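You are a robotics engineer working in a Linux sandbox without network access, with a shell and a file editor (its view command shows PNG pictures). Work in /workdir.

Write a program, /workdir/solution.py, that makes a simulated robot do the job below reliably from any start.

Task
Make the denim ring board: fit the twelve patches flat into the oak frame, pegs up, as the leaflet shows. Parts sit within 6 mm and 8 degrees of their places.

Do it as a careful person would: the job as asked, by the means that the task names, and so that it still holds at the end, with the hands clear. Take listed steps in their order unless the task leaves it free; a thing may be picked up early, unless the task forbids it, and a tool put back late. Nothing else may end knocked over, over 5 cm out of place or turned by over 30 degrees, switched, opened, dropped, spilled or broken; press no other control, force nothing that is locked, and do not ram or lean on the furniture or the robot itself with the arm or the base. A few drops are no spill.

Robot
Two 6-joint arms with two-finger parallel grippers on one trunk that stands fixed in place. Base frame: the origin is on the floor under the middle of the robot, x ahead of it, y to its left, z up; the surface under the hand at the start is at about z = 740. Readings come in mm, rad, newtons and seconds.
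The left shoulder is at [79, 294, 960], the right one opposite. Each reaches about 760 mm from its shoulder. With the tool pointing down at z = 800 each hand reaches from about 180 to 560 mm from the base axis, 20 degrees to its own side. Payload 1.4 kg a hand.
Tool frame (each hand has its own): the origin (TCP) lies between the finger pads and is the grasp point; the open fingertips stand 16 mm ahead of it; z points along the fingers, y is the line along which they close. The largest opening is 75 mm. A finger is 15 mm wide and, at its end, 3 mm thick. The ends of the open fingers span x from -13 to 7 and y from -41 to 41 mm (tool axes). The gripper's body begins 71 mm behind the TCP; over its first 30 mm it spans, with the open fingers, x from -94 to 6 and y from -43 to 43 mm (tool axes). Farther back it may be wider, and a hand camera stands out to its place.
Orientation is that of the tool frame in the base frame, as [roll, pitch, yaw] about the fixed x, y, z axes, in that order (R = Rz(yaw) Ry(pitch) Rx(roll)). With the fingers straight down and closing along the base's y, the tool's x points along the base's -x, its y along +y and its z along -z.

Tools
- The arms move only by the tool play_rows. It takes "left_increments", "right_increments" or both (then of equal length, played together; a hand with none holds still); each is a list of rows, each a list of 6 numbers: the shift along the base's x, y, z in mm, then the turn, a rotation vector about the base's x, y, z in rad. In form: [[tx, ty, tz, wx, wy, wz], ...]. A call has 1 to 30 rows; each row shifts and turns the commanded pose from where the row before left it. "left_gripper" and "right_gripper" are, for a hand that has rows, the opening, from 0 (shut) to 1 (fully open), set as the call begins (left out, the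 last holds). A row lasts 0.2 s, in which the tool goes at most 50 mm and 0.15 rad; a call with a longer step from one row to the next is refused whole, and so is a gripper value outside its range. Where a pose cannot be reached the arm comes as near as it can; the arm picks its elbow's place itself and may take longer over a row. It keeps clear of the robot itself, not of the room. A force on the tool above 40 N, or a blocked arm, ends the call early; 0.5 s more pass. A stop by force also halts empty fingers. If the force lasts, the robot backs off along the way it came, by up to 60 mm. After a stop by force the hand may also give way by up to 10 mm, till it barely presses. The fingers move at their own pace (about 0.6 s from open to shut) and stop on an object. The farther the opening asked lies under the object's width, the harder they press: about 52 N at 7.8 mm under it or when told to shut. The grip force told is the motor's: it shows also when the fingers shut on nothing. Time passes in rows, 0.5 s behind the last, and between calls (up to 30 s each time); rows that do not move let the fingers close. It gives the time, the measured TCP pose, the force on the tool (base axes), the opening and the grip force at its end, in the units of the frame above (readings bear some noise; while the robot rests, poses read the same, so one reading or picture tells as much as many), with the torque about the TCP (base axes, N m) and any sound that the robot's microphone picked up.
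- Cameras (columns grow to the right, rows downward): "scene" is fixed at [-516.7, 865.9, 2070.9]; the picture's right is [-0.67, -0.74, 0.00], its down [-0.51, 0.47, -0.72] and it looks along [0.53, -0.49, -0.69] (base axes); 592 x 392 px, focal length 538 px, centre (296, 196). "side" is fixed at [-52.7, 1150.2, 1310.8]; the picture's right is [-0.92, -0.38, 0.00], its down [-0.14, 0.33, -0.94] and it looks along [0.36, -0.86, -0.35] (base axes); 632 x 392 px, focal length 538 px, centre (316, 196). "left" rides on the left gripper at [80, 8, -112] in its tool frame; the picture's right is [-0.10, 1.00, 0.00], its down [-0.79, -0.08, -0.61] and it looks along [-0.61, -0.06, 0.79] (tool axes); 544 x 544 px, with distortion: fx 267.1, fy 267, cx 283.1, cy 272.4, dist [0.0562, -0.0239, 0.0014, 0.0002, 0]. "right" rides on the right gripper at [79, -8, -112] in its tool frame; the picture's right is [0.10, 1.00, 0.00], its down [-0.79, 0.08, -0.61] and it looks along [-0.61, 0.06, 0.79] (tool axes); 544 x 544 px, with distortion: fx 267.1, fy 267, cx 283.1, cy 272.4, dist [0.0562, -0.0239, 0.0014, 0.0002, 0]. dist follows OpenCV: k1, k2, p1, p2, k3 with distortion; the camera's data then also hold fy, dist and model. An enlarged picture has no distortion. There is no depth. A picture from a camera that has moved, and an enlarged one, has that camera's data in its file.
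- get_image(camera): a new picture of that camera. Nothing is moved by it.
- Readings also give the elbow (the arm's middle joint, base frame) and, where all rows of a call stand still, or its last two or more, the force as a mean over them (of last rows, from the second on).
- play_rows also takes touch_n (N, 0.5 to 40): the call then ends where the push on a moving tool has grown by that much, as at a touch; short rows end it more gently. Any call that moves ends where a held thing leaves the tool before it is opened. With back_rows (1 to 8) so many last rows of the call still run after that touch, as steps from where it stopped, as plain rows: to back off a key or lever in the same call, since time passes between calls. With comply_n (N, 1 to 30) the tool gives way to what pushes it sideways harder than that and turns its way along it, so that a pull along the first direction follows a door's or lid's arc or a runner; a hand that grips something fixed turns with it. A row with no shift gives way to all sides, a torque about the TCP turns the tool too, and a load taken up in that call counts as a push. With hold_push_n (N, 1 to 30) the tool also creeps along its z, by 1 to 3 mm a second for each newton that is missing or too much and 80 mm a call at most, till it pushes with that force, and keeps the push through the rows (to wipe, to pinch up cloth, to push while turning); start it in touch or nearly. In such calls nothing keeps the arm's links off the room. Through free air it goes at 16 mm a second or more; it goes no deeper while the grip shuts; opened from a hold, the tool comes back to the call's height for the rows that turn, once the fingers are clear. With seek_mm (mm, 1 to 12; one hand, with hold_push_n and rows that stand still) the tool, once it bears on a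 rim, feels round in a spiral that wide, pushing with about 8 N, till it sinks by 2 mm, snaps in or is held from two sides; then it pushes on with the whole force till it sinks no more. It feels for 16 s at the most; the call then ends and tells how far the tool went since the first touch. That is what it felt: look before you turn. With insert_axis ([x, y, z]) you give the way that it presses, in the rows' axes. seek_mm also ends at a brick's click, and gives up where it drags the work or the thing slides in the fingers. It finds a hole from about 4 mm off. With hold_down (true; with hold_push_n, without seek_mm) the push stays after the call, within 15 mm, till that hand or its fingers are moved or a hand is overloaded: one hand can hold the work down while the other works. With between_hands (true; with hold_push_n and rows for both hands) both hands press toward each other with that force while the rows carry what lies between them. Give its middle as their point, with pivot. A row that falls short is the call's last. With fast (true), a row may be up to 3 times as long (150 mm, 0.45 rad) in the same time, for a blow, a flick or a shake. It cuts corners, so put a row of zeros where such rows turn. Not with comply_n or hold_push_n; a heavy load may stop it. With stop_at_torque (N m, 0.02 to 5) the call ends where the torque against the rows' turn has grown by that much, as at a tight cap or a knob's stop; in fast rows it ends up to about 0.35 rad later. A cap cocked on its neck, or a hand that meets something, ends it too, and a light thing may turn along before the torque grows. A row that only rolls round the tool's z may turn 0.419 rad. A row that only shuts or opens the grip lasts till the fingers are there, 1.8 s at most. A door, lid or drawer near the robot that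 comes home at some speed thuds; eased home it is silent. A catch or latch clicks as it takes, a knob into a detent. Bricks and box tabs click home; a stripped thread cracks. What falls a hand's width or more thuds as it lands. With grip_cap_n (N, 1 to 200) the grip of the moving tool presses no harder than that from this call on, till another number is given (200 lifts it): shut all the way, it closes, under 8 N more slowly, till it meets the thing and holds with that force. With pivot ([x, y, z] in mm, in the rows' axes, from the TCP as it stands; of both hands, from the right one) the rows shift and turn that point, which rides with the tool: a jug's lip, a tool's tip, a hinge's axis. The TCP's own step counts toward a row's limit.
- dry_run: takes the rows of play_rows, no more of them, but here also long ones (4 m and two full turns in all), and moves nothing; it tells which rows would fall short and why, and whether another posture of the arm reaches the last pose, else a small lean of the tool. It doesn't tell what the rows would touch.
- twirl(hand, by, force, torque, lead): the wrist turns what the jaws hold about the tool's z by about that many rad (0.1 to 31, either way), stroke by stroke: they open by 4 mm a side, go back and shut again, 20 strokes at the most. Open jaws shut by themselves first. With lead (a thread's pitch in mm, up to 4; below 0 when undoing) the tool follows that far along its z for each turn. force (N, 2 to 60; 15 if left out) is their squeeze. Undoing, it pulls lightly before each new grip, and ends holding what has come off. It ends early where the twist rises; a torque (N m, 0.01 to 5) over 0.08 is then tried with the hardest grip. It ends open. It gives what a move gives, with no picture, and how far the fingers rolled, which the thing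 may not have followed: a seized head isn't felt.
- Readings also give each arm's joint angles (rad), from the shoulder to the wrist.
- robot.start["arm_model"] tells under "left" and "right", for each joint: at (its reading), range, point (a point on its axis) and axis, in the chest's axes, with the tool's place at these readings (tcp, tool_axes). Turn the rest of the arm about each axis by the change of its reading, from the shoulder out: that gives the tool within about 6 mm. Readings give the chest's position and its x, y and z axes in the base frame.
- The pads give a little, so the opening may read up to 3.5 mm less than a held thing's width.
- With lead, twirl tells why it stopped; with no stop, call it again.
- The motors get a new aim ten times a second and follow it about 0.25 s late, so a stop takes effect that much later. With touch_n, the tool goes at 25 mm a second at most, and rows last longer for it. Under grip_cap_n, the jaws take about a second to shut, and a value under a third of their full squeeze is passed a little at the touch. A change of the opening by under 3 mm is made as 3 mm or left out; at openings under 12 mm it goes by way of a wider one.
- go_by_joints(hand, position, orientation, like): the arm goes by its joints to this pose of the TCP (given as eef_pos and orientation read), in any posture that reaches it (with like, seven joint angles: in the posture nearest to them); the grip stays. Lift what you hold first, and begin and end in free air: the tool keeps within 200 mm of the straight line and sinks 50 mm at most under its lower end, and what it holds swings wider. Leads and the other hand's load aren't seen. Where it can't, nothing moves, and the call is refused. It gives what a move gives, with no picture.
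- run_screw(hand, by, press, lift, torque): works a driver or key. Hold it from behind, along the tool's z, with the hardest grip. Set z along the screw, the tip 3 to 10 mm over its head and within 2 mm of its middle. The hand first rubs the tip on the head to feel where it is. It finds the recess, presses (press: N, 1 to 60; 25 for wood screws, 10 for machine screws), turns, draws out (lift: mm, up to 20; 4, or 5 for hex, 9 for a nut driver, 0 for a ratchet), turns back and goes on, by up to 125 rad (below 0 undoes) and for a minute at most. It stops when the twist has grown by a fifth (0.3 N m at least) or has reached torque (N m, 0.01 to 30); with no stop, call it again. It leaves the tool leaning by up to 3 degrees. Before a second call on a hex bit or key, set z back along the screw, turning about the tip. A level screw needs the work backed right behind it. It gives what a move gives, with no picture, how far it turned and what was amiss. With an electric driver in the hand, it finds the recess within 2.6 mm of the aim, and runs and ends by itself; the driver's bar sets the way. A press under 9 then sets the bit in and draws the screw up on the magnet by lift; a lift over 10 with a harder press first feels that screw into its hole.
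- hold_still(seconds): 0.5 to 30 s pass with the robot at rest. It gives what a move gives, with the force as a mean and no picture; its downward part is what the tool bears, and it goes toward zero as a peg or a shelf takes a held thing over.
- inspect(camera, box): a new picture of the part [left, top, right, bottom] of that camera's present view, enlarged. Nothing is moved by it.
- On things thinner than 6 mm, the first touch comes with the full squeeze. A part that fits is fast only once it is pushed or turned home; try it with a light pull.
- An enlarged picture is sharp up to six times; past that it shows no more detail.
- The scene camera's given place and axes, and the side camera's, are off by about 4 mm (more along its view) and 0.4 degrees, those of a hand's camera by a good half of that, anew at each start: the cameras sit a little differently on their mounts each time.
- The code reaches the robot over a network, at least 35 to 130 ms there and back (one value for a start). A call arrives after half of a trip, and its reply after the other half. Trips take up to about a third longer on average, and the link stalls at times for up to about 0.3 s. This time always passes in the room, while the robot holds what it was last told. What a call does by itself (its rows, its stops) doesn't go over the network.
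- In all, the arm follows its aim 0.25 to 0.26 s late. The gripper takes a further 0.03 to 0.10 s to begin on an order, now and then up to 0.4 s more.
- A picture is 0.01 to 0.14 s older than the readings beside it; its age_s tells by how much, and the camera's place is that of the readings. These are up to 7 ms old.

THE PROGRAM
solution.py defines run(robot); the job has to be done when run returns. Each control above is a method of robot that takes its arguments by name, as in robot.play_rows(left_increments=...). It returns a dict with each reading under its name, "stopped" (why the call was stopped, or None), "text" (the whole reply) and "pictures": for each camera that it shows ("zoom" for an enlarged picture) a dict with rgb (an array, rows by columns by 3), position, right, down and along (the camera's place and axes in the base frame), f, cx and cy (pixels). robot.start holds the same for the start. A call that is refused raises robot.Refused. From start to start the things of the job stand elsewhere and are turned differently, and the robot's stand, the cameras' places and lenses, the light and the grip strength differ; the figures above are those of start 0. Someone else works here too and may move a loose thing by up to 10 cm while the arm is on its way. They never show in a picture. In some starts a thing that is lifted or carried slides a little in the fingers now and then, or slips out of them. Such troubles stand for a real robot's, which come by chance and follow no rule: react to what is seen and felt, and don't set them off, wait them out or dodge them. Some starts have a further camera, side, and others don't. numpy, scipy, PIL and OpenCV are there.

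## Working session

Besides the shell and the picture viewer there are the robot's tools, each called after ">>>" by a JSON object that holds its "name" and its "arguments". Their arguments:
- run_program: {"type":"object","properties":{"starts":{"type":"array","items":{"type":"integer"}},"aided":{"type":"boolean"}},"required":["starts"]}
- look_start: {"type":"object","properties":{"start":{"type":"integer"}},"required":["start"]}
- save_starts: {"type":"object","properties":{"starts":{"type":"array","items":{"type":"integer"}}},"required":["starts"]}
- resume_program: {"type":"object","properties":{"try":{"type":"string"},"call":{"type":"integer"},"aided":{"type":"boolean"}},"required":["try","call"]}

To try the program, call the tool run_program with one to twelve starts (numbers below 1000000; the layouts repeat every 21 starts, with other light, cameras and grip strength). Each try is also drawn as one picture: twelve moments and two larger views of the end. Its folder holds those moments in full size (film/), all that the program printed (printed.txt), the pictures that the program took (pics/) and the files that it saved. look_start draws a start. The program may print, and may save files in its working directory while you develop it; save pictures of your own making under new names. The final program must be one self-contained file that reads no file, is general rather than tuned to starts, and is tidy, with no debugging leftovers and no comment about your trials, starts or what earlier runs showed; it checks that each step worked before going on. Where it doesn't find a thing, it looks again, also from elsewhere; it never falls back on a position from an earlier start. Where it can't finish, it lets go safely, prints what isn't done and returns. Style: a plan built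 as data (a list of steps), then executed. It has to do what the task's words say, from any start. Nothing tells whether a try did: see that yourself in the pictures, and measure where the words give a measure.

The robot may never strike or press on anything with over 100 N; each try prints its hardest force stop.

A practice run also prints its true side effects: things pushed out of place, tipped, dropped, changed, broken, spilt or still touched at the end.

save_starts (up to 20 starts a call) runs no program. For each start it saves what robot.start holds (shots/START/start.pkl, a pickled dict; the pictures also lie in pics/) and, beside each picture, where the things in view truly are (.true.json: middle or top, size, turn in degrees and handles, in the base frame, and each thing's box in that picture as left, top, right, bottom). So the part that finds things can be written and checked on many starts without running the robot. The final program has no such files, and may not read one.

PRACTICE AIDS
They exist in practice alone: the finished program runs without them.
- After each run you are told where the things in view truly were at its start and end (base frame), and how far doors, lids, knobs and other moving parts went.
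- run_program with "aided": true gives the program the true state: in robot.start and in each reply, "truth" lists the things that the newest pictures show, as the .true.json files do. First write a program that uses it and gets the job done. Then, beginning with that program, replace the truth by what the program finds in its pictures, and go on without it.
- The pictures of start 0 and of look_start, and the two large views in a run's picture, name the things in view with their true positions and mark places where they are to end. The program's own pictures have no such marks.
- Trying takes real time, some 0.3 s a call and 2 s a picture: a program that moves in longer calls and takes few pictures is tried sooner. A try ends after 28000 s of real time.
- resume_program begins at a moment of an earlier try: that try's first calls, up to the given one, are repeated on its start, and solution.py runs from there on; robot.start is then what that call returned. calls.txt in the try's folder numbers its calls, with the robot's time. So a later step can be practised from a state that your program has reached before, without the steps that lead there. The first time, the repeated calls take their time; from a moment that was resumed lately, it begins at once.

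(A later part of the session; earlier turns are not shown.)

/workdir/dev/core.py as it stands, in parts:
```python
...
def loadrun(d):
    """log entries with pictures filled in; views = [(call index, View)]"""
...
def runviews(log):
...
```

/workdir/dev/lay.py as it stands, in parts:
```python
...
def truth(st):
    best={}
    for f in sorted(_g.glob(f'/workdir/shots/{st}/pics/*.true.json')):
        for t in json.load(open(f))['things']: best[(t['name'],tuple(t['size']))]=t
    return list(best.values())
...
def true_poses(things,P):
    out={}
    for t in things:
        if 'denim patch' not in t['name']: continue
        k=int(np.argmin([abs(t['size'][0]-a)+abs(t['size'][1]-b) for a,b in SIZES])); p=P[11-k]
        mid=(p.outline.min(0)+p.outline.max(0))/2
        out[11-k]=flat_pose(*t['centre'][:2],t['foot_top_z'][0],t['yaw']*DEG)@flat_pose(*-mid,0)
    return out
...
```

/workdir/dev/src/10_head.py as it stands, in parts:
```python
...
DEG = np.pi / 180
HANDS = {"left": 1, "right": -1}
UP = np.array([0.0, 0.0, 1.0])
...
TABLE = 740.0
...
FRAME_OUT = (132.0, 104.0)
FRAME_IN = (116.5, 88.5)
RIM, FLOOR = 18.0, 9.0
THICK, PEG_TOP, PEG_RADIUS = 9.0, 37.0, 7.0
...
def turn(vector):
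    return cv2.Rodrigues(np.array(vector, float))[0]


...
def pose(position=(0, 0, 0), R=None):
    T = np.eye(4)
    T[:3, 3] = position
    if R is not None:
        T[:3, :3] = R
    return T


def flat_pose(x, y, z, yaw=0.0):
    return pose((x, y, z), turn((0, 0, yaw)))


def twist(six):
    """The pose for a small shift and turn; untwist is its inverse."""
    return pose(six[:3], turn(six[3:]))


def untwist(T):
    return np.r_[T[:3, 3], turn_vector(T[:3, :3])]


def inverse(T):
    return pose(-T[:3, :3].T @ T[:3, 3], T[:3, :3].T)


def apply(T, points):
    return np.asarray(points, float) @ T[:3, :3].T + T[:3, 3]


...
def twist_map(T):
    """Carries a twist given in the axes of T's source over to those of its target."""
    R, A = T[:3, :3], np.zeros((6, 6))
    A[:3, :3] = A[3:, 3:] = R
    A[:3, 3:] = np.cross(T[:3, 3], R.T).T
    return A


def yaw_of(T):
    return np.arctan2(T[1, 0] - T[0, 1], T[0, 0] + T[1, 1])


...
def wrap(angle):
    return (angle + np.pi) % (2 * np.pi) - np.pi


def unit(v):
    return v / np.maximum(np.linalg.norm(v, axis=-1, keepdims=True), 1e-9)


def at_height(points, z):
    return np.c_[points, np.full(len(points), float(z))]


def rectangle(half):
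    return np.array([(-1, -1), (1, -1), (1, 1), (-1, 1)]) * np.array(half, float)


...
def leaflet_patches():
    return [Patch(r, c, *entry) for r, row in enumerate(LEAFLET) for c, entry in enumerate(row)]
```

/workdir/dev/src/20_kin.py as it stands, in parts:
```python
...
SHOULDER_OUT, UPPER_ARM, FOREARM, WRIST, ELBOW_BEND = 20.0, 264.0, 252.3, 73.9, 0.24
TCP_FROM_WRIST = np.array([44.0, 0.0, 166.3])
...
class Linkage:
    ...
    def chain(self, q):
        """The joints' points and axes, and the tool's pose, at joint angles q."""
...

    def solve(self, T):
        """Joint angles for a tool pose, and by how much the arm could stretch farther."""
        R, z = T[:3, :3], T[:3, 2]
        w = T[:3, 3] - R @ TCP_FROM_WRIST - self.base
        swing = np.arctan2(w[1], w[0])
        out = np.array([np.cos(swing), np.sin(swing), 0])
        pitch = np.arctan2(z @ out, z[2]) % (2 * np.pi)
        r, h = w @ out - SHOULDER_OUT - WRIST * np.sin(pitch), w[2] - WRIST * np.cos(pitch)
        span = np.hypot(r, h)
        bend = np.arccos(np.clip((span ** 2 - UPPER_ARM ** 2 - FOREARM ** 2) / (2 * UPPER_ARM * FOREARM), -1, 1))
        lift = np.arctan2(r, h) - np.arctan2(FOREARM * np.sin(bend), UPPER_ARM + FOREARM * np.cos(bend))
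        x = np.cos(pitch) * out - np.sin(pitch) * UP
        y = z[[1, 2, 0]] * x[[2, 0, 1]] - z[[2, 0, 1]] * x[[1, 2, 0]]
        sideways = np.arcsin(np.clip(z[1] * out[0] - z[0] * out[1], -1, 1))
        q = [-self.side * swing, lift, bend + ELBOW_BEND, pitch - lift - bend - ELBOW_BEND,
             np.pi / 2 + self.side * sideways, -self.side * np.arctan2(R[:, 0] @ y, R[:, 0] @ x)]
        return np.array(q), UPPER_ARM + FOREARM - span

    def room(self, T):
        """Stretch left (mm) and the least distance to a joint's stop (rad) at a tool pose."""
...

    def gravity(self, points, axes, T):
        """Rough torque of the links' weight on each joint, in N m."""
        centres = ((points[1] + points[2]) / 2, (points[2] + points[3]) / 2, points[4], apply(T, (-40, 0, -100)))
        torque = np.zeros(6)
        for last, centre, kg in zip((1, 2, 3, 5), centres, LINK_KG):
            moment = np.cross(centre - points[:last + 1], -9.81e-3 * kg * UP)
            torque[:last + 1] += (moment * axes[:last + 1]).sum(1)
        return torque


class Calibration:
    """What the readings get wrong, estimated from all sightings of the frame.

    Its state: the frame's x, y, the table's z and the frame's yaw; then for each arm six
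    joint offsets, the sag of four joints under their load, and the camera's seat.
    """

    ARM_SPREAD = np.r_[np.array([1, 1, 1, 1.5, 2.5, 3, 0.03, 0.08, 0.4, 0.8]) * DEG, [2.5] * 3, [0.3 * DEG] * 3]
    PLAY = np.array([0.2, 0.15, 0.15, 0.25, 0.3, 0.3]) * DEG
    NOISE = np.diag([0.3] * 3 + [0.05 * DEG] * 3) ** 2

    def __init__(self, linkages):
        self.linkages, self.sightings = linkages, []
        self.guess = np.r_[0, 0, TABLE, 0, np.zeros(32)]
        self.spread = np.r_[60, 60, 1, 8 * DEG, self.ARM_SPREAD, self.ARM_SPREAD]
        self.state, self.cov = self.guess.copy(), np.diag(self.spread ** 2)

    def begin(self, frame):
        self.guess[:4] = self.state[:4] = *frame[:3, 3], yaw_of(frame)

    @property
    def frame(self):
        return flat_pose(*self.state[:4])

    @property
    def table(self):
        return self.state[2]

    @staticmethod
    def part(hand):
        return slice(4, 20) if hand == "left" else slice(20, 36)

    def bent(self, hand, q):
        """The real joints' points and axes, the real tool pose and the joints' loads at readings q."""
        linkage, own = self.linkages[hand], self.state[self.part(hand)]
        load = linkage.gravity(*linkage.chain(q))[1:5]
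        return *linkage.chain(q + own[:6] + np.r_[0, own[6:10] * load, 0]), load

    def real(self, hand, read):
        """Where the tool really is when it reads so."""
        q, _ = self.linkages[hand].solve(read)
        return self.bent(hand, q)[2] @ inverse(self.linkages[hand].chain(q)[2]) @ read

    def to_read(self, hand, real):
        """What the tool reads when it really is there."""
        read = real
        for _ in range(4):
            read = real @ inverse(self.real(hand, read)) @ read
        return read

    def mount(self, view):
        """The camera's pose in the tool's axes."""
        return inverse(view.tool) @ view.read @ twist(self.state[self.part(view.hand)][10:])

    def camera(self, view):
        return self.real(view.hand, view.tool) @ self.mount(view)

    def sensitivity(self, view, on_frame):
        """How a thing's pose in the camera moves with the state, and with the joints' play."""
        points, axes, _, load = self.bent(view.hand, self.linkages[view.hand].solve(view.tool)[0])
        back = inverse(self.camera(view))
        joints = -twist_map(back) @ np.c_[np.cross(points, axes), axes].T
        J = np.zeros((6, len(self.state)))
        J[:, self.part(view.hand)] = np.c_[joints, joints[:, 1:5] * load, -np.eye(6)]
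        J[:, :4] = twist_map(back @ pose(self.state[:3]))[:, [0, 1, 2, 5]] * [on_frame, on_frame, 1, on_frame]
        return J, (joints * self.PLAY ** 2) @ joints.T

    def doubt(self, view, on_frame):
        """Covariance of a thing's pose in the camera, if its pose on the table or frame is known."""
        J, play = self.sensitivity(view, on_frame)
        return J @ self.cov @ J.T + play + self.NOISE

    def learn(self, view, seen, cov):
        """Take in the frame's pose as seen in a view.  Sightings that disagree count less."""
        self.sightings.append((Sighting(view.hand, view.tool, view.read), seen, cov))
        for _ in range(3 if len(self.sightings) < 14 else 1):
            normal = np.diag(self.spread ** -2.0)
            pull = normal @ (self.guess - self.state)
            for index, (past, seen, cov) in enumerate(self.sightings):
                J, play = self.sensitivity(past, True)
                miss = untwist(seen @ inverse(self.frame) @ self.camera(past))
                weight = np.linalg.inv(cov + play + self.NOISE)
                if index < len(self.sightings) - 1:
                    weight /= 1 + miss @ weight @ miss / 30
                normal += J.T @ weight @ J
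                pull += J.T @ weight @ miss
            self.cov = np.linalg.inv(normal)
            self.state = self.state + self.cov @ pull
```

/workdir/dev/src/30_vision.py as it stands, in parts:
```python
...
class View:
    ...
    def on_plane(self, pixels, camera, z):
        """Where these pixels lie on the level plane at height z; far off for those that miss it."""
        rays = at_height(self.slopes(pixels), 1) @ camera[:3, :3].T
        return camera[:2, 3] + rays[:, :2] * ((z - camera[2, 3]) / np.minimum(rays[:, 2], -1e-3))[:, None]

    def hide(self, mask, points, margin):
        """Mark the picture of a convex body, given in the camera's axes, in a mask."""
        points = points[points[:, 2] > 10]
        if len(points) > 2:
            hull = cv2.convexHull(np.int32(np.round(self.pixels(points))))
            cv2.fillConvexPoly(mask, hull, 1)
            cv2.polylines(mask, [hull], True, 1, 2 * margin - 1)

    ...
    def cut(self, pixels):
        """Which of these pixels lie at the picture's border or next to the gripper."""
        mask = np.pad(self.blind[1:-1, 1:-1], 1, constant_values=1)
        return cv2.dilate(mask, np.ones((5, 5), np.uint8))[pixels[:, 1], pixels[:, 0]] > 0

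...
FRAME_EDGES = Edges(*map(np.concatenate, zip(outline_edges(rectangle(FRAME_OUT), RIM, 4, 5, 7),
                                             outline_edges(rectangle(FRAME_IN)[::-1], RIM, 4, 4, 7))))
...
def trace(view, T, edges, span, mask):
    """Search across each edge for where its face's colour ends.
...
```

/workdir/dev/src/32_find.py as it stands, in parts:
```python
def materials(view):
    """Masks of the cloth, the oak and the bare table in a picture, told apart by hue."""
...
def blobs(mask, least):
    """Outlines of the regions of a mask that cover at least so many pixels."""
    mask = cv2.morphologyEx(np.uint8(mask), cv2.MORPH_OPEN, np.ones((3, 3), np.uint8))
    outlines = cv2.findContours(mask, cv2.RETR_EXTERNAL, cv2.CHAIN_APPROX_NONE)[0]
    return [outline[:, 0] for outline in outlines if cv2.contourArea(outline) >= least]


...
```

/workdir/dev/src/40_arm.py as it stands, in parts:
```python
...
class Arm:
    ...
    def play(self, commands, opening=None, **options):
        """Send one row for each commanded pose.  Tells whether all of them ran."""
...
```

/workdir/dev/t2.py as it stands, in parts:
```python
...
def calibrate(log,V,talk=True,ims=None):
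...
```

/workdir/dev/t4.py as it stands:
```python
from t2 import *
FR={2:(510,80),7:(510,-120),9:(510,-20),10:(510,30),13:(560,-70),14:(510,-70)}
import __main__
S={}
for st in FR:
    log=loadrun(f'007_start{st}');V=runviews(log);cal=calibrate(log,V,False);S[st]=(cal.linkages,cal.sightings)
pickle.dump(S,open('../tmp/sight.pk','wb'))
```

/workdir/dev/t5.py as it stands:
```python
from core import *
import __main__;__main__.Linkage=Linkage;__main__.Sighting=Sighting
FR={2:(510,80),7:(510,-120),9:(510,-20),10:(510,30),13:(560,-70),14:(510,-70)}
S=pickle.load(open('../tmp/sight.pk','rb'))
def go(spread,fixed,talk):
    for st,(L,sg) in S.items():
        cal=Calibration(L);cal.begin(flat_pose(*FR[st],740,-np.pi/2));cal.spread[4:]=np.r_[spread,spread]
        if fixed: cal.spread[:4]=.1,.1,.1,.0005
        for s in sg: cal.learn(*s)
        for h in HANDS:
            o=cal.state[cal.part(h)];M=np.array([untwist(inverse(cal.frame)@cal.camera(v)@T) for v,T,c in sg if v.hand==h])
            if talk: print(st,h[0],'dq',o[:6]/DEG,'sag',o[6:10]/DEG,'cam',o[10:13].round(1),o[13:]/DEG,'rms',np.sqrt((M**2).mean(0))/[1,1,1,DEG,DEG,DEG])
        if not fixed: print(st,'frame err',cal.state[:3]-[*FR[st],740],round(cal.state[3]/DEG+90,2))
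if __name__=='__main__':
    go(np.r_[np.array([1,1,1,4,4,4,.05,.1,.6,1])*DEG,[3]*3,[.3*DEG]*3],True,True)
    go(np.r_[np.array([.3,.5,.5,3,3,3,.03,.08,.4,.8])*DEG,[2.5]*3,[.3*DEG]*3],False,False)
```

```bash
cd /workdir/dev && python3 - <<'E'
s=open('src/20_kin.py').read()
a=s.index('    def solve(self, T):');b=s.index('    def gravity(')
s=s[:a]+'''    def solve(self, T):
        """Joint angles for one or many tool poses, and by how much the arm could stretch farther."""
        R, z = T[..., :3, :3], T[..., :3, 2]
        w = T[..., :3, 3] - R @ TCP_FROM_WRIST - self.base
        swing = np.arctan2(w[..., 1], w[..., 0])
        out = np.stack([np.cos(swing), np.sin(swing), 0 * swing], -1)
        pitch = np.arctan2(dot(z, out), z[..., 2]) % (2 * np.pi)
        r, h = dot(w, out) - SHOULDER_OUT - WRIST * np.sin(pitch), w[..., 2] - WRIST * np.cos(pitch)
        span = np.hypot(r, h)
        bend = np.arccos(np.clip((span ** 2 - UPPER_ARM ** 2 - FOREARM ** 2) / (2 * UPPER_ARM * FOREARM), -1, 1))
        lift = np.arctan2(r, h) - np.arctan2(FOREARM * np.sin(bend), UPPER_ARM + FOREARM * np.cos(bend))
        x = np.cos(pitch)[..., None] * out - np.sin(pitch)[..., None] * UP
        sideways = np.arcsin(np.clip(z[..., 1] * out[..., 0] - z[..., 0] * out[..., 1], -1, 1))
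        roll = np.arctan2(dot(R[..., 0], np.cross(z, x)), dot(R[..., 0], x))
        q = [-self.side * swing, lift, bend + ELBOW_BEND, pitch - lift - bend - ELBOW_BEND,
             np.pi / 2 + self.side * sideways, -self.side * roll]
        return np.stack(q, -1), UPPER_ARM + FOREARM - span

'''+s[b:]
a=s.index('class Calibration:');b=s.index('    def doubt(')
s=s[:a]+'''class Calibration:
    """What the readings get wrong, estimated from all sightings of the frame.

    Its state: the frame's x, y, the table's z and the frame's yaw; then for each arm six
    joint offsets, the sag of four joints under their load, the camera's seat and the arm's.
    """

    ARM_SPREAD = np.r_[np.array([0.5, 0.7, 0.6, 3.5, 2.5, 3, 0.03, 0.08, 0.4, 0.6]) * DEG,
                       [2.5] * 3, [0.3 * DEG] * 3, 13, 7, 6, 0.4 * DEG, 0.9 * DEG, 0.2 * DEG]
    PLAY = np.array([0.12, 0.1, 0.1, 0.2, 0.2, 0.2]) * DEG
    NOISE = np.diag([0.3] * 3 + [0.05 * DEG] * 3) ** 2

    def __init__(self, linkages):
        self.linkages, self.sightings = linkages, []
        self.guess = np.r_[0, 0, TABLE, 0, np.zeros(44)]
        self.spread = np.r_[60, 60, 1, 8 * DEG, self.ARM_SPREAD, self.ARM_SPREAD]
        self.state, self.cov = self.guess.copy(), np.diag(self.spread ** 2)

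    def begin(self, frame):
        self.guess[:4] = self.state[:4] = *frame[:3, 3], yaw_of(frame)

    @property
    def frame(self):
        return flat_pose(*self.state[:4])

    @property
    def table(self):
        return self.state[2]

    @staticmethod
    def part(hand):
        return slice(4, 26) if hand == "left" else slice(26, 48)

    def seat(self, hand):
        base = pose(self.linkages[hand].base)
        return base @ twist(self.state[self.part(hand)][16:]) @ inverse(base)

    def bent(self, hand, q):
        """The joints' points and axes, the tool's pose and the joints' loads at readings q."""
        linkage, own = self.linkages[hand], self.state[self.part(hand)]
        load = linkage.gravity(*linkage.chain(q))[1:5]
        return *linkage.chain(q + own[:6] + np.r_[0, own[6:10] * load, 0]), load

    def real(self, hand, read):
        """Where the tool really is when it reads so."""
        q, _ = self.linkages[hand].solve(read)
        return self.seat(hand) @ self.bent(hand, q)[2] @ inverse(self.linkages[hand].chain(q)[2]) @ read

    def to_read(self, hand, real):
        """What the tool reads when it really is there."""
        read = real
        for _ in range(4):
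            read = real @ inverse(self.real(hand, read)) @ read
        return read

    def room(self, hand, real):
        """Stretch left (mm) and the least distance to a joint's stop (rad) at one or many tool poses."""
        linkage = self.linkages[hand]
        q, slack = linkage.solve(inverse(self.seat(hand)) @ real)
        q = q - self.state[self.part(hand)][:6]
        return slack, np.minimum(q - linkage.low, linkage.high - q)[..., [0, 1, 3, 4, 5]].min(-1)

    def mount(self, view):
        """The camera's pose in the tool's axes."""
        return inverse(view.tool) @ view.read @ twist(self.state[self.part(view.hand)][10:16])

    def camera(self, view):
        return self.real(view.hand, view.tool) @ self.mount(view)

    def sensitivity(self, view, on_frame):
        """How a thing's pose in the camera moves with the state, and with the joints' play."""
        linkage = self.linkages[view.hand]
        points, axes, _, load = self.bent(view.hand, linkage.solve(view.tool)[0])
        back = inverse(self.camera(view))
        joints = -twist_map(back @ self.seat(view.hand)) @ np.c_[np.cross(points, axes), axes].T
        J = np.zeros((6, len(self.state)))
        J[:, self.part(view.hand)] = np.c_[joints, joints[:, 1:5] * load, -np.eye(6),
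                                           -twist_map(back @ pose(linkage.base))]
        J[:, :4] = twist_map(back @ pose(self.state[:3]))[:, [0, 1, 2, 5]] * [on_frame, on_frame, 1, on_frame]
        return J, (joints * self.PLAY ** 2) @ joints.T

'''+s[b:]
open('src/20_kin.py','w').write(s)
s=open('src/10_head.py').read()
s=s.replace('def unit(v):','def dot(a, b):\n    return (a * b).sum(-1)\n\n\ndef unit(v):')
open('src/10_head.py','w').write(s)
E
python3 t2.py 2 7 9 10 13 14 | grep -v -e rough -e '^[0-9]' | cut -c1-150; cat > t8.py <<'E'
from t2 import *
R={}
for st in (2,7,9,10,13,14):
    log=loadrun(f'007_start{st}');V=runviews(log);cal=calibrate(log,V,False)
    for v in V:
        if not v.fit or v.fit.count<250: continue
        T=v.fit.pose;pts,found,across,c=trace(v,T,FRAME_EDGES,2,None)
        q=v.on_plane(found,inverse(T),RIM);cam=inverse(T)[:3,3]
        for ax in(0,1):
            for sg in(1,-1):
                for nm,half in(('out',FRAME_OUT),('in',FRAME_IN)):
                    m=(abs(pts[:,ax]-sg*half[ax])<.01)&(c>.012)
                    facing=(sg*(cam[ax]-sg*half[ax])>0)==(nm=='out')
                    if m.sum()>15: R.setdefault((nm,ax,'wall seen' if facing else 'wall hidden'),[]).append((np.median(sg*q[m,ax]),np.mean(abs(sg*q[m,ax]-half[ax])<.7)))
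for k in sorted(R): a=np.array(R[k]);print(k,len(a),'median %.2f sd %.2f good %.2f'%(np.median(a[:,0]),a[:,0].std(),a[:,1].mean()))
E
python3 t8.py
```

```text
--- 2
left dq [ 0.    0.54 -0.17  0.22  1.4  -1.82] cam [ 0.44 -0.52  1.32] share [0.9  0.89 0.9  0.97 0.83 0.   0.   0.98 0.93 0.93 0.93]
  mm [25.9  2.9  2.3  2.   0.2  0.   0.   1.7  0.4  0.6  0.5] chi [1. 1. 2. 2. 0. 0. 0. 3. 1. 0. 1.]
right dq [-0.23  0.73 -0.17  0.58 -1.91  2.04] cam [1.45 0.33 2.78] share [0.96 0.95 0.93 0.84 0.85 0.   0.   0.95 0.97 0.96 0.96]
  mm [7.1 4.9 2.1 0.9 0.3 0.  0.  1.  1.1 0.5 1. ] chi [1. 5. 2. 4. 0. 0. 0. 3. 2. 1. 2.]
frame [509.63  86.68 740.04] -89.57440164706415
--- 7
left dq [ 0.02  0.37 -0.34 -2.18  0.34  2.64] cam [ 1.41 -0.18 -0.05] share [0.99 0.89 0.95 0.96 0.92 0.   0.   0.99 0.99 0.98 0.97]
  mm [33.   6.2  1.3  3.2  1.4  0.   0.   1.7  1.2  0.5  0.6] chi [1. 1. 1. 4. 1. 0. 0. 1. 3. 0. 1.]
right dq [-0.08  0.42  0.26 -0.86  1.2   3.58] cam [2.3  1.72 2.2 ] share [0.95 0.9  0.95 0.84 0.83 0.   0.   0.95 0.95 0.94 0.95]
  mm [11.4  4.9  1.7  1.6  1.3  0.   0.   1.5  0.1  0.7  0.7] chi [2. 4. 1. 2. 2. 0. 0. 4. 0. 1. 4.]
frame [ 517.03 -121.54  740.04] -90.2010521753213
--- 9
left dq [-0.01  0.49  0.08  0.67  1.28 -2.31] cam [0.39 0.1  0.92] share [0.96 0.89 0.97 0.96 0.85 0.   0.   0.97 0.92 0.95 0.99]
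  mm [32.1  5.   2.6  2.2  0.6  0.   0.   3.9  1.6  0.3  0.9] chi [1. 3. 2. 8. 1. 0. 0. 5. 4. 0. 4.]
right dq [ 0.2   0.05  0.36 -5.21 -1.13 -1.85] cam [ 1.03 -0.02  0.65] share [0.96 0.95 0.95 0.81 0.81 0.   0.   0.96 0.97 0.95 0.98]
  mm [14.1  4.4  4.3  8.6  0.4  0.   0.   2.8  0.8  2.6  2.4] chi [ 4.  9.  7. 24.  1.  0.  0. 10.  1.  7.  7.]
frame [519.78 -16.69 739.86] -89.52803605006221
--- 10
left dq [ 0.01  0.6  -0.12  1.43  1.01  0.84] cam [-1.66 -2.52 -2.17] share [0.87 0.88 0.95 0.93 0.83 0.   0.   0.96 0.93 0.89 0.88]
  mm [16.4  6.4  4.6  1.   1.6  0.   0.   2.7  1.   0.4  1. ] chi [1. 5. 5. 2. 3. 0. 0. 3. 2. 0. 2.]
right dq [ 0.25  0.74 -0.06  2.07  0.89  1.68] cam [1.69 0.49 1.89] share [0.96 0.93 0.93 0.   0.   0.   0.   0.96 0.93 0.96 0.97]
  mm [5.1 4.2 2.4 0.  0.  0.  0.  2.5 1.2 0.5 1.2] chi [2. 7. 2. 0. 0. 0. 0. 4. 2. 0. 2.]
frame [504.86  30.37 739.98] -89.90466876021857
--- 13
left dq [-0.02  0.3  -0.08  1.79  0.36 -1.84] cam [0.08 0.38 4.  ] share [0.98 0.9  0.97 0.95 0.93 0.   0.   0.98 0.97 0.96 0.  ]
  mm [32.3  5.4  3.1  2.9  0.9  0.   0.   4.   0.9  0.1  0. ] chi [1. 2. 5. 3. 1. 0. 0. 3. 1. 0. 0.]
right dq [-0.13  0.46 -0.26  4.17 -1.6   2.17] cam [1.65 3.87 5.65] share [0.98 0.96 0.98 0.84 0.   0.   0.   0.97 0.96 0.97 0.96]
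  mm [ 4.4 11.   3.7  5.1  0.   0.   0.   1.7  1.9  1.6  2.1] chi [ 2. 17.  3.  9.  0.  0.  0.  7.  5.  5.  7.]
frame [551.1  -65.72 740.14] -89.8603641827925
--- 14
left dq [ 0.01  0.05  0.22 -6.78 -0.28  0.39] cam [-5.12 -0.    2.6 ] share [0.96 0.   0.93 0.96 0.   0.   0.   0.99 0.99 0.98 0.99]
  mm [52.4  0.   3.6  7.   0.   0.   0.   1.5  2.5  2.2  1.2] chi [ 3.  0.  3. 17.  0.  0.  0.  1.  4.  4.  2.]
right dq [-0.21  0.09  0.23  0.59  2.24  1.73] cam [1.11 3.41 2.41] share [0.96 0.95 0.96 0.83 0.82 0.   0.   0.95 0.95 0.97 0.98]
  mm [19.2  4.1  3.2  3.   1.1  0.   0.   1.5  0.4  0.5  1. ] chi [3. 3. 2. 3. 1. 0. 0. 2. 1. 0. 1.]
frame [520.3  -77.44 739.85] -90.84322685867342
('in', 0, 'wall hidden') 53 median 116.87 sd 0.14 good 0.90
('in', 0, 'wall seen') 120 median 116.66 sd 0.17 good 0.98
('in', 1, 'wall hidden') 80 median 88.76 sd 0.13 good 0.99
('in', 1, 'wall seen') 101 median 88.59 sd 0.19 good 0.97
('out', 0, 'wall hidden') 127 median 131.82 sd 0.32 good 0.71
('out', 0, 'wall seen') 47 median 131.76 sd 0.13 good 0.92
('out', 1, 'wall hidden') 101 median 103.95 sd 0.29 good 0.82
('out', 1, 'wall seen') 78 median 103.84 sd 0.12 good 0.99
```

```bash
cd /workdir/dev && sed -i 's/^FRAME_IN = .*/FRAME_IN = (116.9, 88.85)/' src/10_head.py && python3 t4.py && cat > t7.py <<'E'
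from t5 import *
from scipy.optimize import least_squares
N_=60
def model(L,v,p):
    q,_=L.solve(v.tool);load=L.gravity(*L.chain(q))[1:5];d=p[:6]+np.r_[0,p[6:10]*load,0]+p[40:46]*(q-[0,.5,1.3,1.1,1.57,0]);N=inverse(L.chain(q)[2])@v.tool
    pts,ax,T=L.chain(q+d);T=T@N
    T[:3,3]+=turn((0,0,-L.side*q[0]))@p[28:31]+p[31]*unit(pts[2]-pts[1])+p[32]*unit(pts[3]-pts[2])+p[33]*unit(pts[4]-pts[3])
    T[:3,3]+=L.chain(q+p[46:52])[2][:3,3]-L.chain(q)[2][:3,3]
    B=pose(L.base);T=B@twist(p[22:28])@inverse(B)@T
    return T@twist(p[16:22])@inverse(v.tool)@v.read@twist(p[10:16])
def fit(sp,name,talk=None):
    tot=[]
    for st,(L,sg) in S.items():
        for h in HANDS:
            F=flat_pose(*FR[st],740,-np.pi/2);G=[x for x in sg if x[0].hand==h];use=sp>0
            def full(z): p=np.zeros(N_);p[use]=z*sp[use];return p
            def miss(z): return np.array([untwist(inverse(F)@model(L[h],v,full(z))@T) for v,T,c in G])
            r=least_squares(lambda z:np.r_[(miss(z)/[1,1,1,.003,.003,.003]).ravel(),z],np.zeros(use.sum()));p=full(r.x);tot+=[r.cost*2]
            if talk: print(st,h[0],'dq',(p[:6]/DEG).round(1),'cam',p[10:13].round(1),p[22:25].round(1),talk(p))
    print(name,round(sum(tot)),np.round(tot))
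base=np.r_[np.array([.5,.7,.6,3.5,3,3,.03,.08,.4,.8])*DEG,[2.5]*3,[.3*DEG]*3,np.zeros(44)];base[25:28]=np.array([.4,.9,.2])*DEG
def v(**k):
    sp=base.copy()
    for a,x in k.items(): i=int(a[1:]);sp[i:i+len(x)]=x
    return sp
if __name__=='__main__':
    A=dict(_22=[13,7,6])
    fit(v(**A),'A');fit(v(_28=[13,7,6]),'B');fit(v(**A,_28=[13,7,6]),'A+B');fit(v(**A,_31=[8]*3),'A+links');fit(v(**A,_16=[5]*3+[2*DEG]*3),'A+tool');fit(v(**A,_40=[.02]*6),'A+gains',lambda p:(p[40:46]*100).round(1));fit(v(**A,_46=[1*DEG]*3+[4*DEG]*3),'A+pos')
E
python3 t7.py
```

```text
A 510 [ 16.  34.  27.  26.  55.  96.  37.  26.  19. 113.  43.  17.]
B 992 [ 20.  43.  82.  26.  58. 210.  43.  47.  29. 158. 257.  18.]
A+B 491 [ 16.  33.  26.  25.  54.  95.  37.  26.  18. 106.  39.  16.]
A+links 471 [ 15.  34.  26.  26.  54.  75.  37.  26.  18. 110.  33.  16.]
A+tool 477 [ 16.  33.  26.  24.  53.  95.  35.  24.  14. 105.  38.  14.]
2 l dq [ 0.1  0.3  0.   0.4  1.5 -1.8] cam [ 0.5 -0.2  0.9] [ 0.4 -4.5 -1.8] [ 0.4  0.7  0.1 -0.2  0.   0.1]
2 r dq [-0.6  0.3 -0.1  0.7 -2.2  2.2] cam [1.  0.  1.9] [ 3.5 -3.3 -2.4] [ 0.4  0.3 -0.4 -0.5  1.  -0.2]
7 l dq [-0.2  0.1 -0.3 -2.2  0.4  2.6] cam [ 1.7 -0.8 -0.7] [-11.7  -0.8  -1.9] [ 0.1  0.  -0.4 -0.5  0.1 -0. ]
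7 r dq [ 0.4  0.4  0.2 -0.6  1.1  3.8] cam [2.  1.  1.3] [-2.  -1.5 -0.6] [-0.   0.3 -0.1 -0.4  0.1 -0. ]
9 l dq [ 0.3  0.3  0.2  0.5  1.3 -2.3] cam [ 0.4 -0.4 -0.3] [ 5.7 -1.4 -1.7] [ 0.6  0.1 -0.2  0.   1.2 -0.4]
9 r dq [ 0.2 -0.   0.2 -4.6 -1.2 -1.4] cam [ 0.3 -0.4 -0.3] [-18.1  -0.8   1.3] [0.4 2.2 1.  0.3 2.3 0.1]
10 l dq [0.3 0.3 0.  1.5 1.1 0.9] cam [-1.2 -2.8 -3. ] [ 6.4  1.  -0.9] [ 0.4  0.3 -0.3 -0.8  1.9  0.1]
10 r dq [0.2 0.4 0.1 2.3 0.7 1.9] cam [1.4 0.1 1.4] [ 9.3 -1.8 -1.2] [ 0.4  0.3 -0.2 -0.4  0.5  0. ]
13 l dq [ 0.   0.2  0.1  2.2  0.5 -1.7] cam [-0.   1.2  4.2] [ 7.9 -0.6 -1.5] [ 0.3  0.9  0.1 -0.2 -0.3  0.3]
13 r dq [ 0.   0.5 -0.2  4.7 -1.4  2.4] cam [1.4 3.7 5.8] [14.8 -6.5 -7.3] [-0.1  0.9 -0.2 -0.4 -0.9  0.4]
14 l dq [-0.4 -0.   0.2 -6.3 -0.   0.8] cam [-4.   0.4  1.8] [-24.2   1.6   0.8] [ 0.1  2.2  0.7  0.2  0.2 -0.5]
14 r dq [0.6 0.1 0.1 0.9 2.2 1.9] cam [1.2 2.6 2. ] [3.7 1.1 0.6] [ 0.4  0.6  0.1 -0.   0.3  0.1]
A+gains 432 [ 14.  28.  25.  25.  43.  77.  32.  24.  15. 104.  32.  15.]
A+pos 468 [ 15.  33.  26.  23.  51.  91.  35.  25.  17. 101.  36.  16.]
```

```bash
cd /workdir/dev && cat >> src/32_find.py <<'E'


# Each cloth's brightness and blueness beside the table's, as logarithms.
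CLOTHS = {"cream": (0.1, 0.6), "grey": (-0.45, 0.8), "pale": (-0.1, 1.05), "dark": (-0.95, 1.4)}
FAN = np.array([(np.cos(a), np.sin(a)) for a in np.arange(72) * 5 * DEG])

Blob = namedtuple("Blob", "middle breadth colour grain")


def breadth(points):
    """How far a shape reaches in each direction of the fan, from its own middle; and that middle."""
    reach = (points @ FAN.T).max(0)
    middle = 2 * reach @ FAN / len(FAN)
    return reach - FAN @ middle, middle


def cloth_blobs(view, camera, calibration):
    """Patch-sized pieces of cloth that lie whole in a view, outside the frame."""
    cloth, _, table = materials(view)
    taken = np.zeros(cloth.shape, np.uint8)
    for corner in rectangle(FRAME_OUT):
        block = corner + rectangle((23, 23)) - 8 * np.sign(corner)
        view.hide(taken, apply(inverse(camera) @ calibration.frame, np.r_[at_height(block, 0), at_height(block, RIM)]), 1)
    for outline in blobs(cloth & (taken == 0), 120):
        points = view.on_plane(outline, camera, calibration.table + THICK)
        reach, middle = breadth(points)
        height, distance = camera[2, 3] - calibration.table, np.linalg.norm(middle - camera[:2, 3])
        if not 24 < reach.mean() < 48 or view.cut(outline).mean() > 0.04 or height < 0.36 * distance:
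            continue
        inside = cv2.fillPoly(np.zeros_like(taken), [outline], 1)
        face = (cv2.erode(inside, np.ones((3, 3), np.uint8)) > 0) & cloth
        around = (cv2.dilate(inside, np.ones((25, 25), np.uint8)) > cv2.dilate(inside, np.ones((9, 9), np.uint8))) & table
        if face.sum() > 30 and around.sum() > 300:
            r, g, b = np.log((np.median(view.rgb[face], 0) + 4) / (np.median(view.rgb[around], 0) + 4))
            yield Blob(middle, reach, np.array([g, b - r]), (height ** 2 + distance ** 2) / height / view.lens[0, 0])


def resemblance(blob, patch, table):
    """How unlike a patch a blob is, and the patch's pose if it is that one."""
    reach, middle = breadth(patch.outline)
    miss = np.array([blob.breadth - np.roll(reach, k) for k in range(len(FAN))])
    shape = miss.var(1) + 0.3 * miss.mean(1) ** 2
    best = shape.argmin()
    colour = (((blob.colour - CLOTHS[patch.colour]) / (0.15, 0.12)) ** 2).sum()
    T = flat_pose(*blob.middle, table, best * 5 * DEG) @ flat_pose(*-middle, 0)
    return shape[best] / (0.5 + (0.4 * blob.grain) ** 2), colour, T
E
cat > t9.py <<'E'
from t2 import *
import lay
P=leaflet_patches();rows=[];junk=[]
for st in (2,7,9,10,13,14):
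    log=loadrun(f'007_start{st}');V=runviews(log);cal=calibrate(log,V,False);tp=lay.true_poses(lay.truth(st),P)
    F={2:(510,80),7:(510,-120),9:(510,-20),10:(510,30),13:(560,-70),14:(510,-70)}[st];G=cal.frame@inverse(flat_pose(*F,740,-np.pi/2));tp={k:G@T for k,T in tp.items()};cnt=np.zeros(12,int)
    for j,v in enumerate(V):
        for b in cloth_blobs(v,cal.camera(v),cal):
            d=[np.linalg.norm(b.middle-tp[i][:2,3]) for i in range(12)];i=int(np.argmin(d));R=[resemblance(b,p,cal.table) for p in P];sh=np.array([r[0] for r in R])
            if d[i]>25: junk.append((st,j,*b.middle,*b.colour,b.grain,sh.min(),min(r[0]+r[1] for r in R)));continue
            cnt[i]+=j%11<6;same=[k for k in range(12) if k!=i and P[k].colour==P[i].colour]
            rows.append((st,i,*b.colour,b.grain,sh[i],sh[same].min(),np.linalg.norm(R[i][2][:2,3]-tp[i][:2,3]),wrap(yaw_of(R[i][2])-yaw_of(tp[i]))/DEG,np.argmin([r[0]+r[1] for r in R])==i))
    print(st,'survey sightings',cnt)
A=np.array(rows)
for c in CLOTHS:
    m=np.array([P[int(i)].colour==c for i in A[:,1]]);print(c,m.sum(),'L',np.percentile(A[m,2],[0,5,50,95,100]),'B',np.percentile(A[m,3],[0,5,50,95,100]))
for lo,hi in((0,1.6),(1.6,2.2),(2.2,3),(3,9)):
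    m=(A[:,4]>=lo)&(A[:,4]<hi);print('grain',lo,m.sum(),'own',np.percentile(A[m,5],[50,90,100]),'other',np.percentile(A[m,6],[0,10,50]),'pos',np.percentile(A[m,7],[50,90,100]),'yaw',np.percentile(abs(A[m,8]),[50,90,100]),'right',A[m,9].mean().round(2))
print(len(junk));print(np.array(sorted(junk,key=lambda j:j[-1]))[:8])
E
python3 t9.py
```

```text
2 survey sightings [3 7 5 5 4 6 1 5 3 5 4 4]
7 survey sightings [2 6 2 3 4 4 3 6 5 7 7 5]
9 survey sightings [3 5 3 4 5 4 2 8 5 5 3 1]
10 survey sightings [4 6 2 5 6 5 1 5 1 5 5 5]
13 survey sightings [3 7 5 5 4 6 3 6 4 5 5 6]
14 survey sightings [3 6 5 5 2 4 5 5 5 5 5 3]
cream 135 L [0.1  0.13 0.18 0.22 0.26] B [0.43 0.46 0.53 0.57 0.59]
grey 126 L [-0.52 -0.46 -0.42 -0.36 -0.33] B [0.51 0.64 0.71 0.81 0.82]
pale 126 L [-0.1  -0.07 -0.03  0.04  0.09] B [0.84 0.9  0.99 1.06 1.08]
dark 123 L [-0.9  -0.88 -0.83 -0.78 -0.73] B [1.06 1.12 1.19 1.29 1.32]
grain 0 31 own [0.78 1.33 1.85] other [ 4.62  9.44 12.78] pos [1.61 3.15 3.43] yaw [1.22 1.85 3.15] right 1.0
grain 1.6 114 own [1.03 1.75 2.72] other [ 3.46  5.43 10.27] pos [1.64 3.66 6.68] yaw [1.18 2.41 2.83] right 1.0
grain 2.2 117 own [1.08 3.13 7.6 ] other [2.58 4.25 9.27] pos [2.   4.14 5.74] yaw [1.17 2.49 7.49] right 1.0
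grain 3 248 own [1.22 3.04 5.82] other [0.76 1.65 4.37] pos [ 3.09  6.05 11.09] yaw [  1.49   4.17 176.51] right 0.93
23
[[  9.    17.   562.14 687.34  -0.8    1.66   9.07   1.69   8.7 ]
 [  9.    15.   557.54 685.8   -0.82   1.66   9.02   2.1    8.84]
 [ 10.    17.   553.07 745.85  -0.78   1.67   9.91   2.06   9.94]
 [ 13.    15.   588.   628.83  -0.85   1.71   8.31   1.86  10.29]
 [ 10.    17.   474.52 747.36  -0.73   1.69   9.63   1.42  10.57]
 [  9.    17.   485.49 689.63  -0.81   1.72   8.81   1.74  10.96]
 [ 13.     2.   595.49 627.48  -0.77   1.79   3.45   5.92  20.34]
 [ 13.     2.   518.7  629.63  -0.77   1.79   3.03   8.02  22.05]]
```

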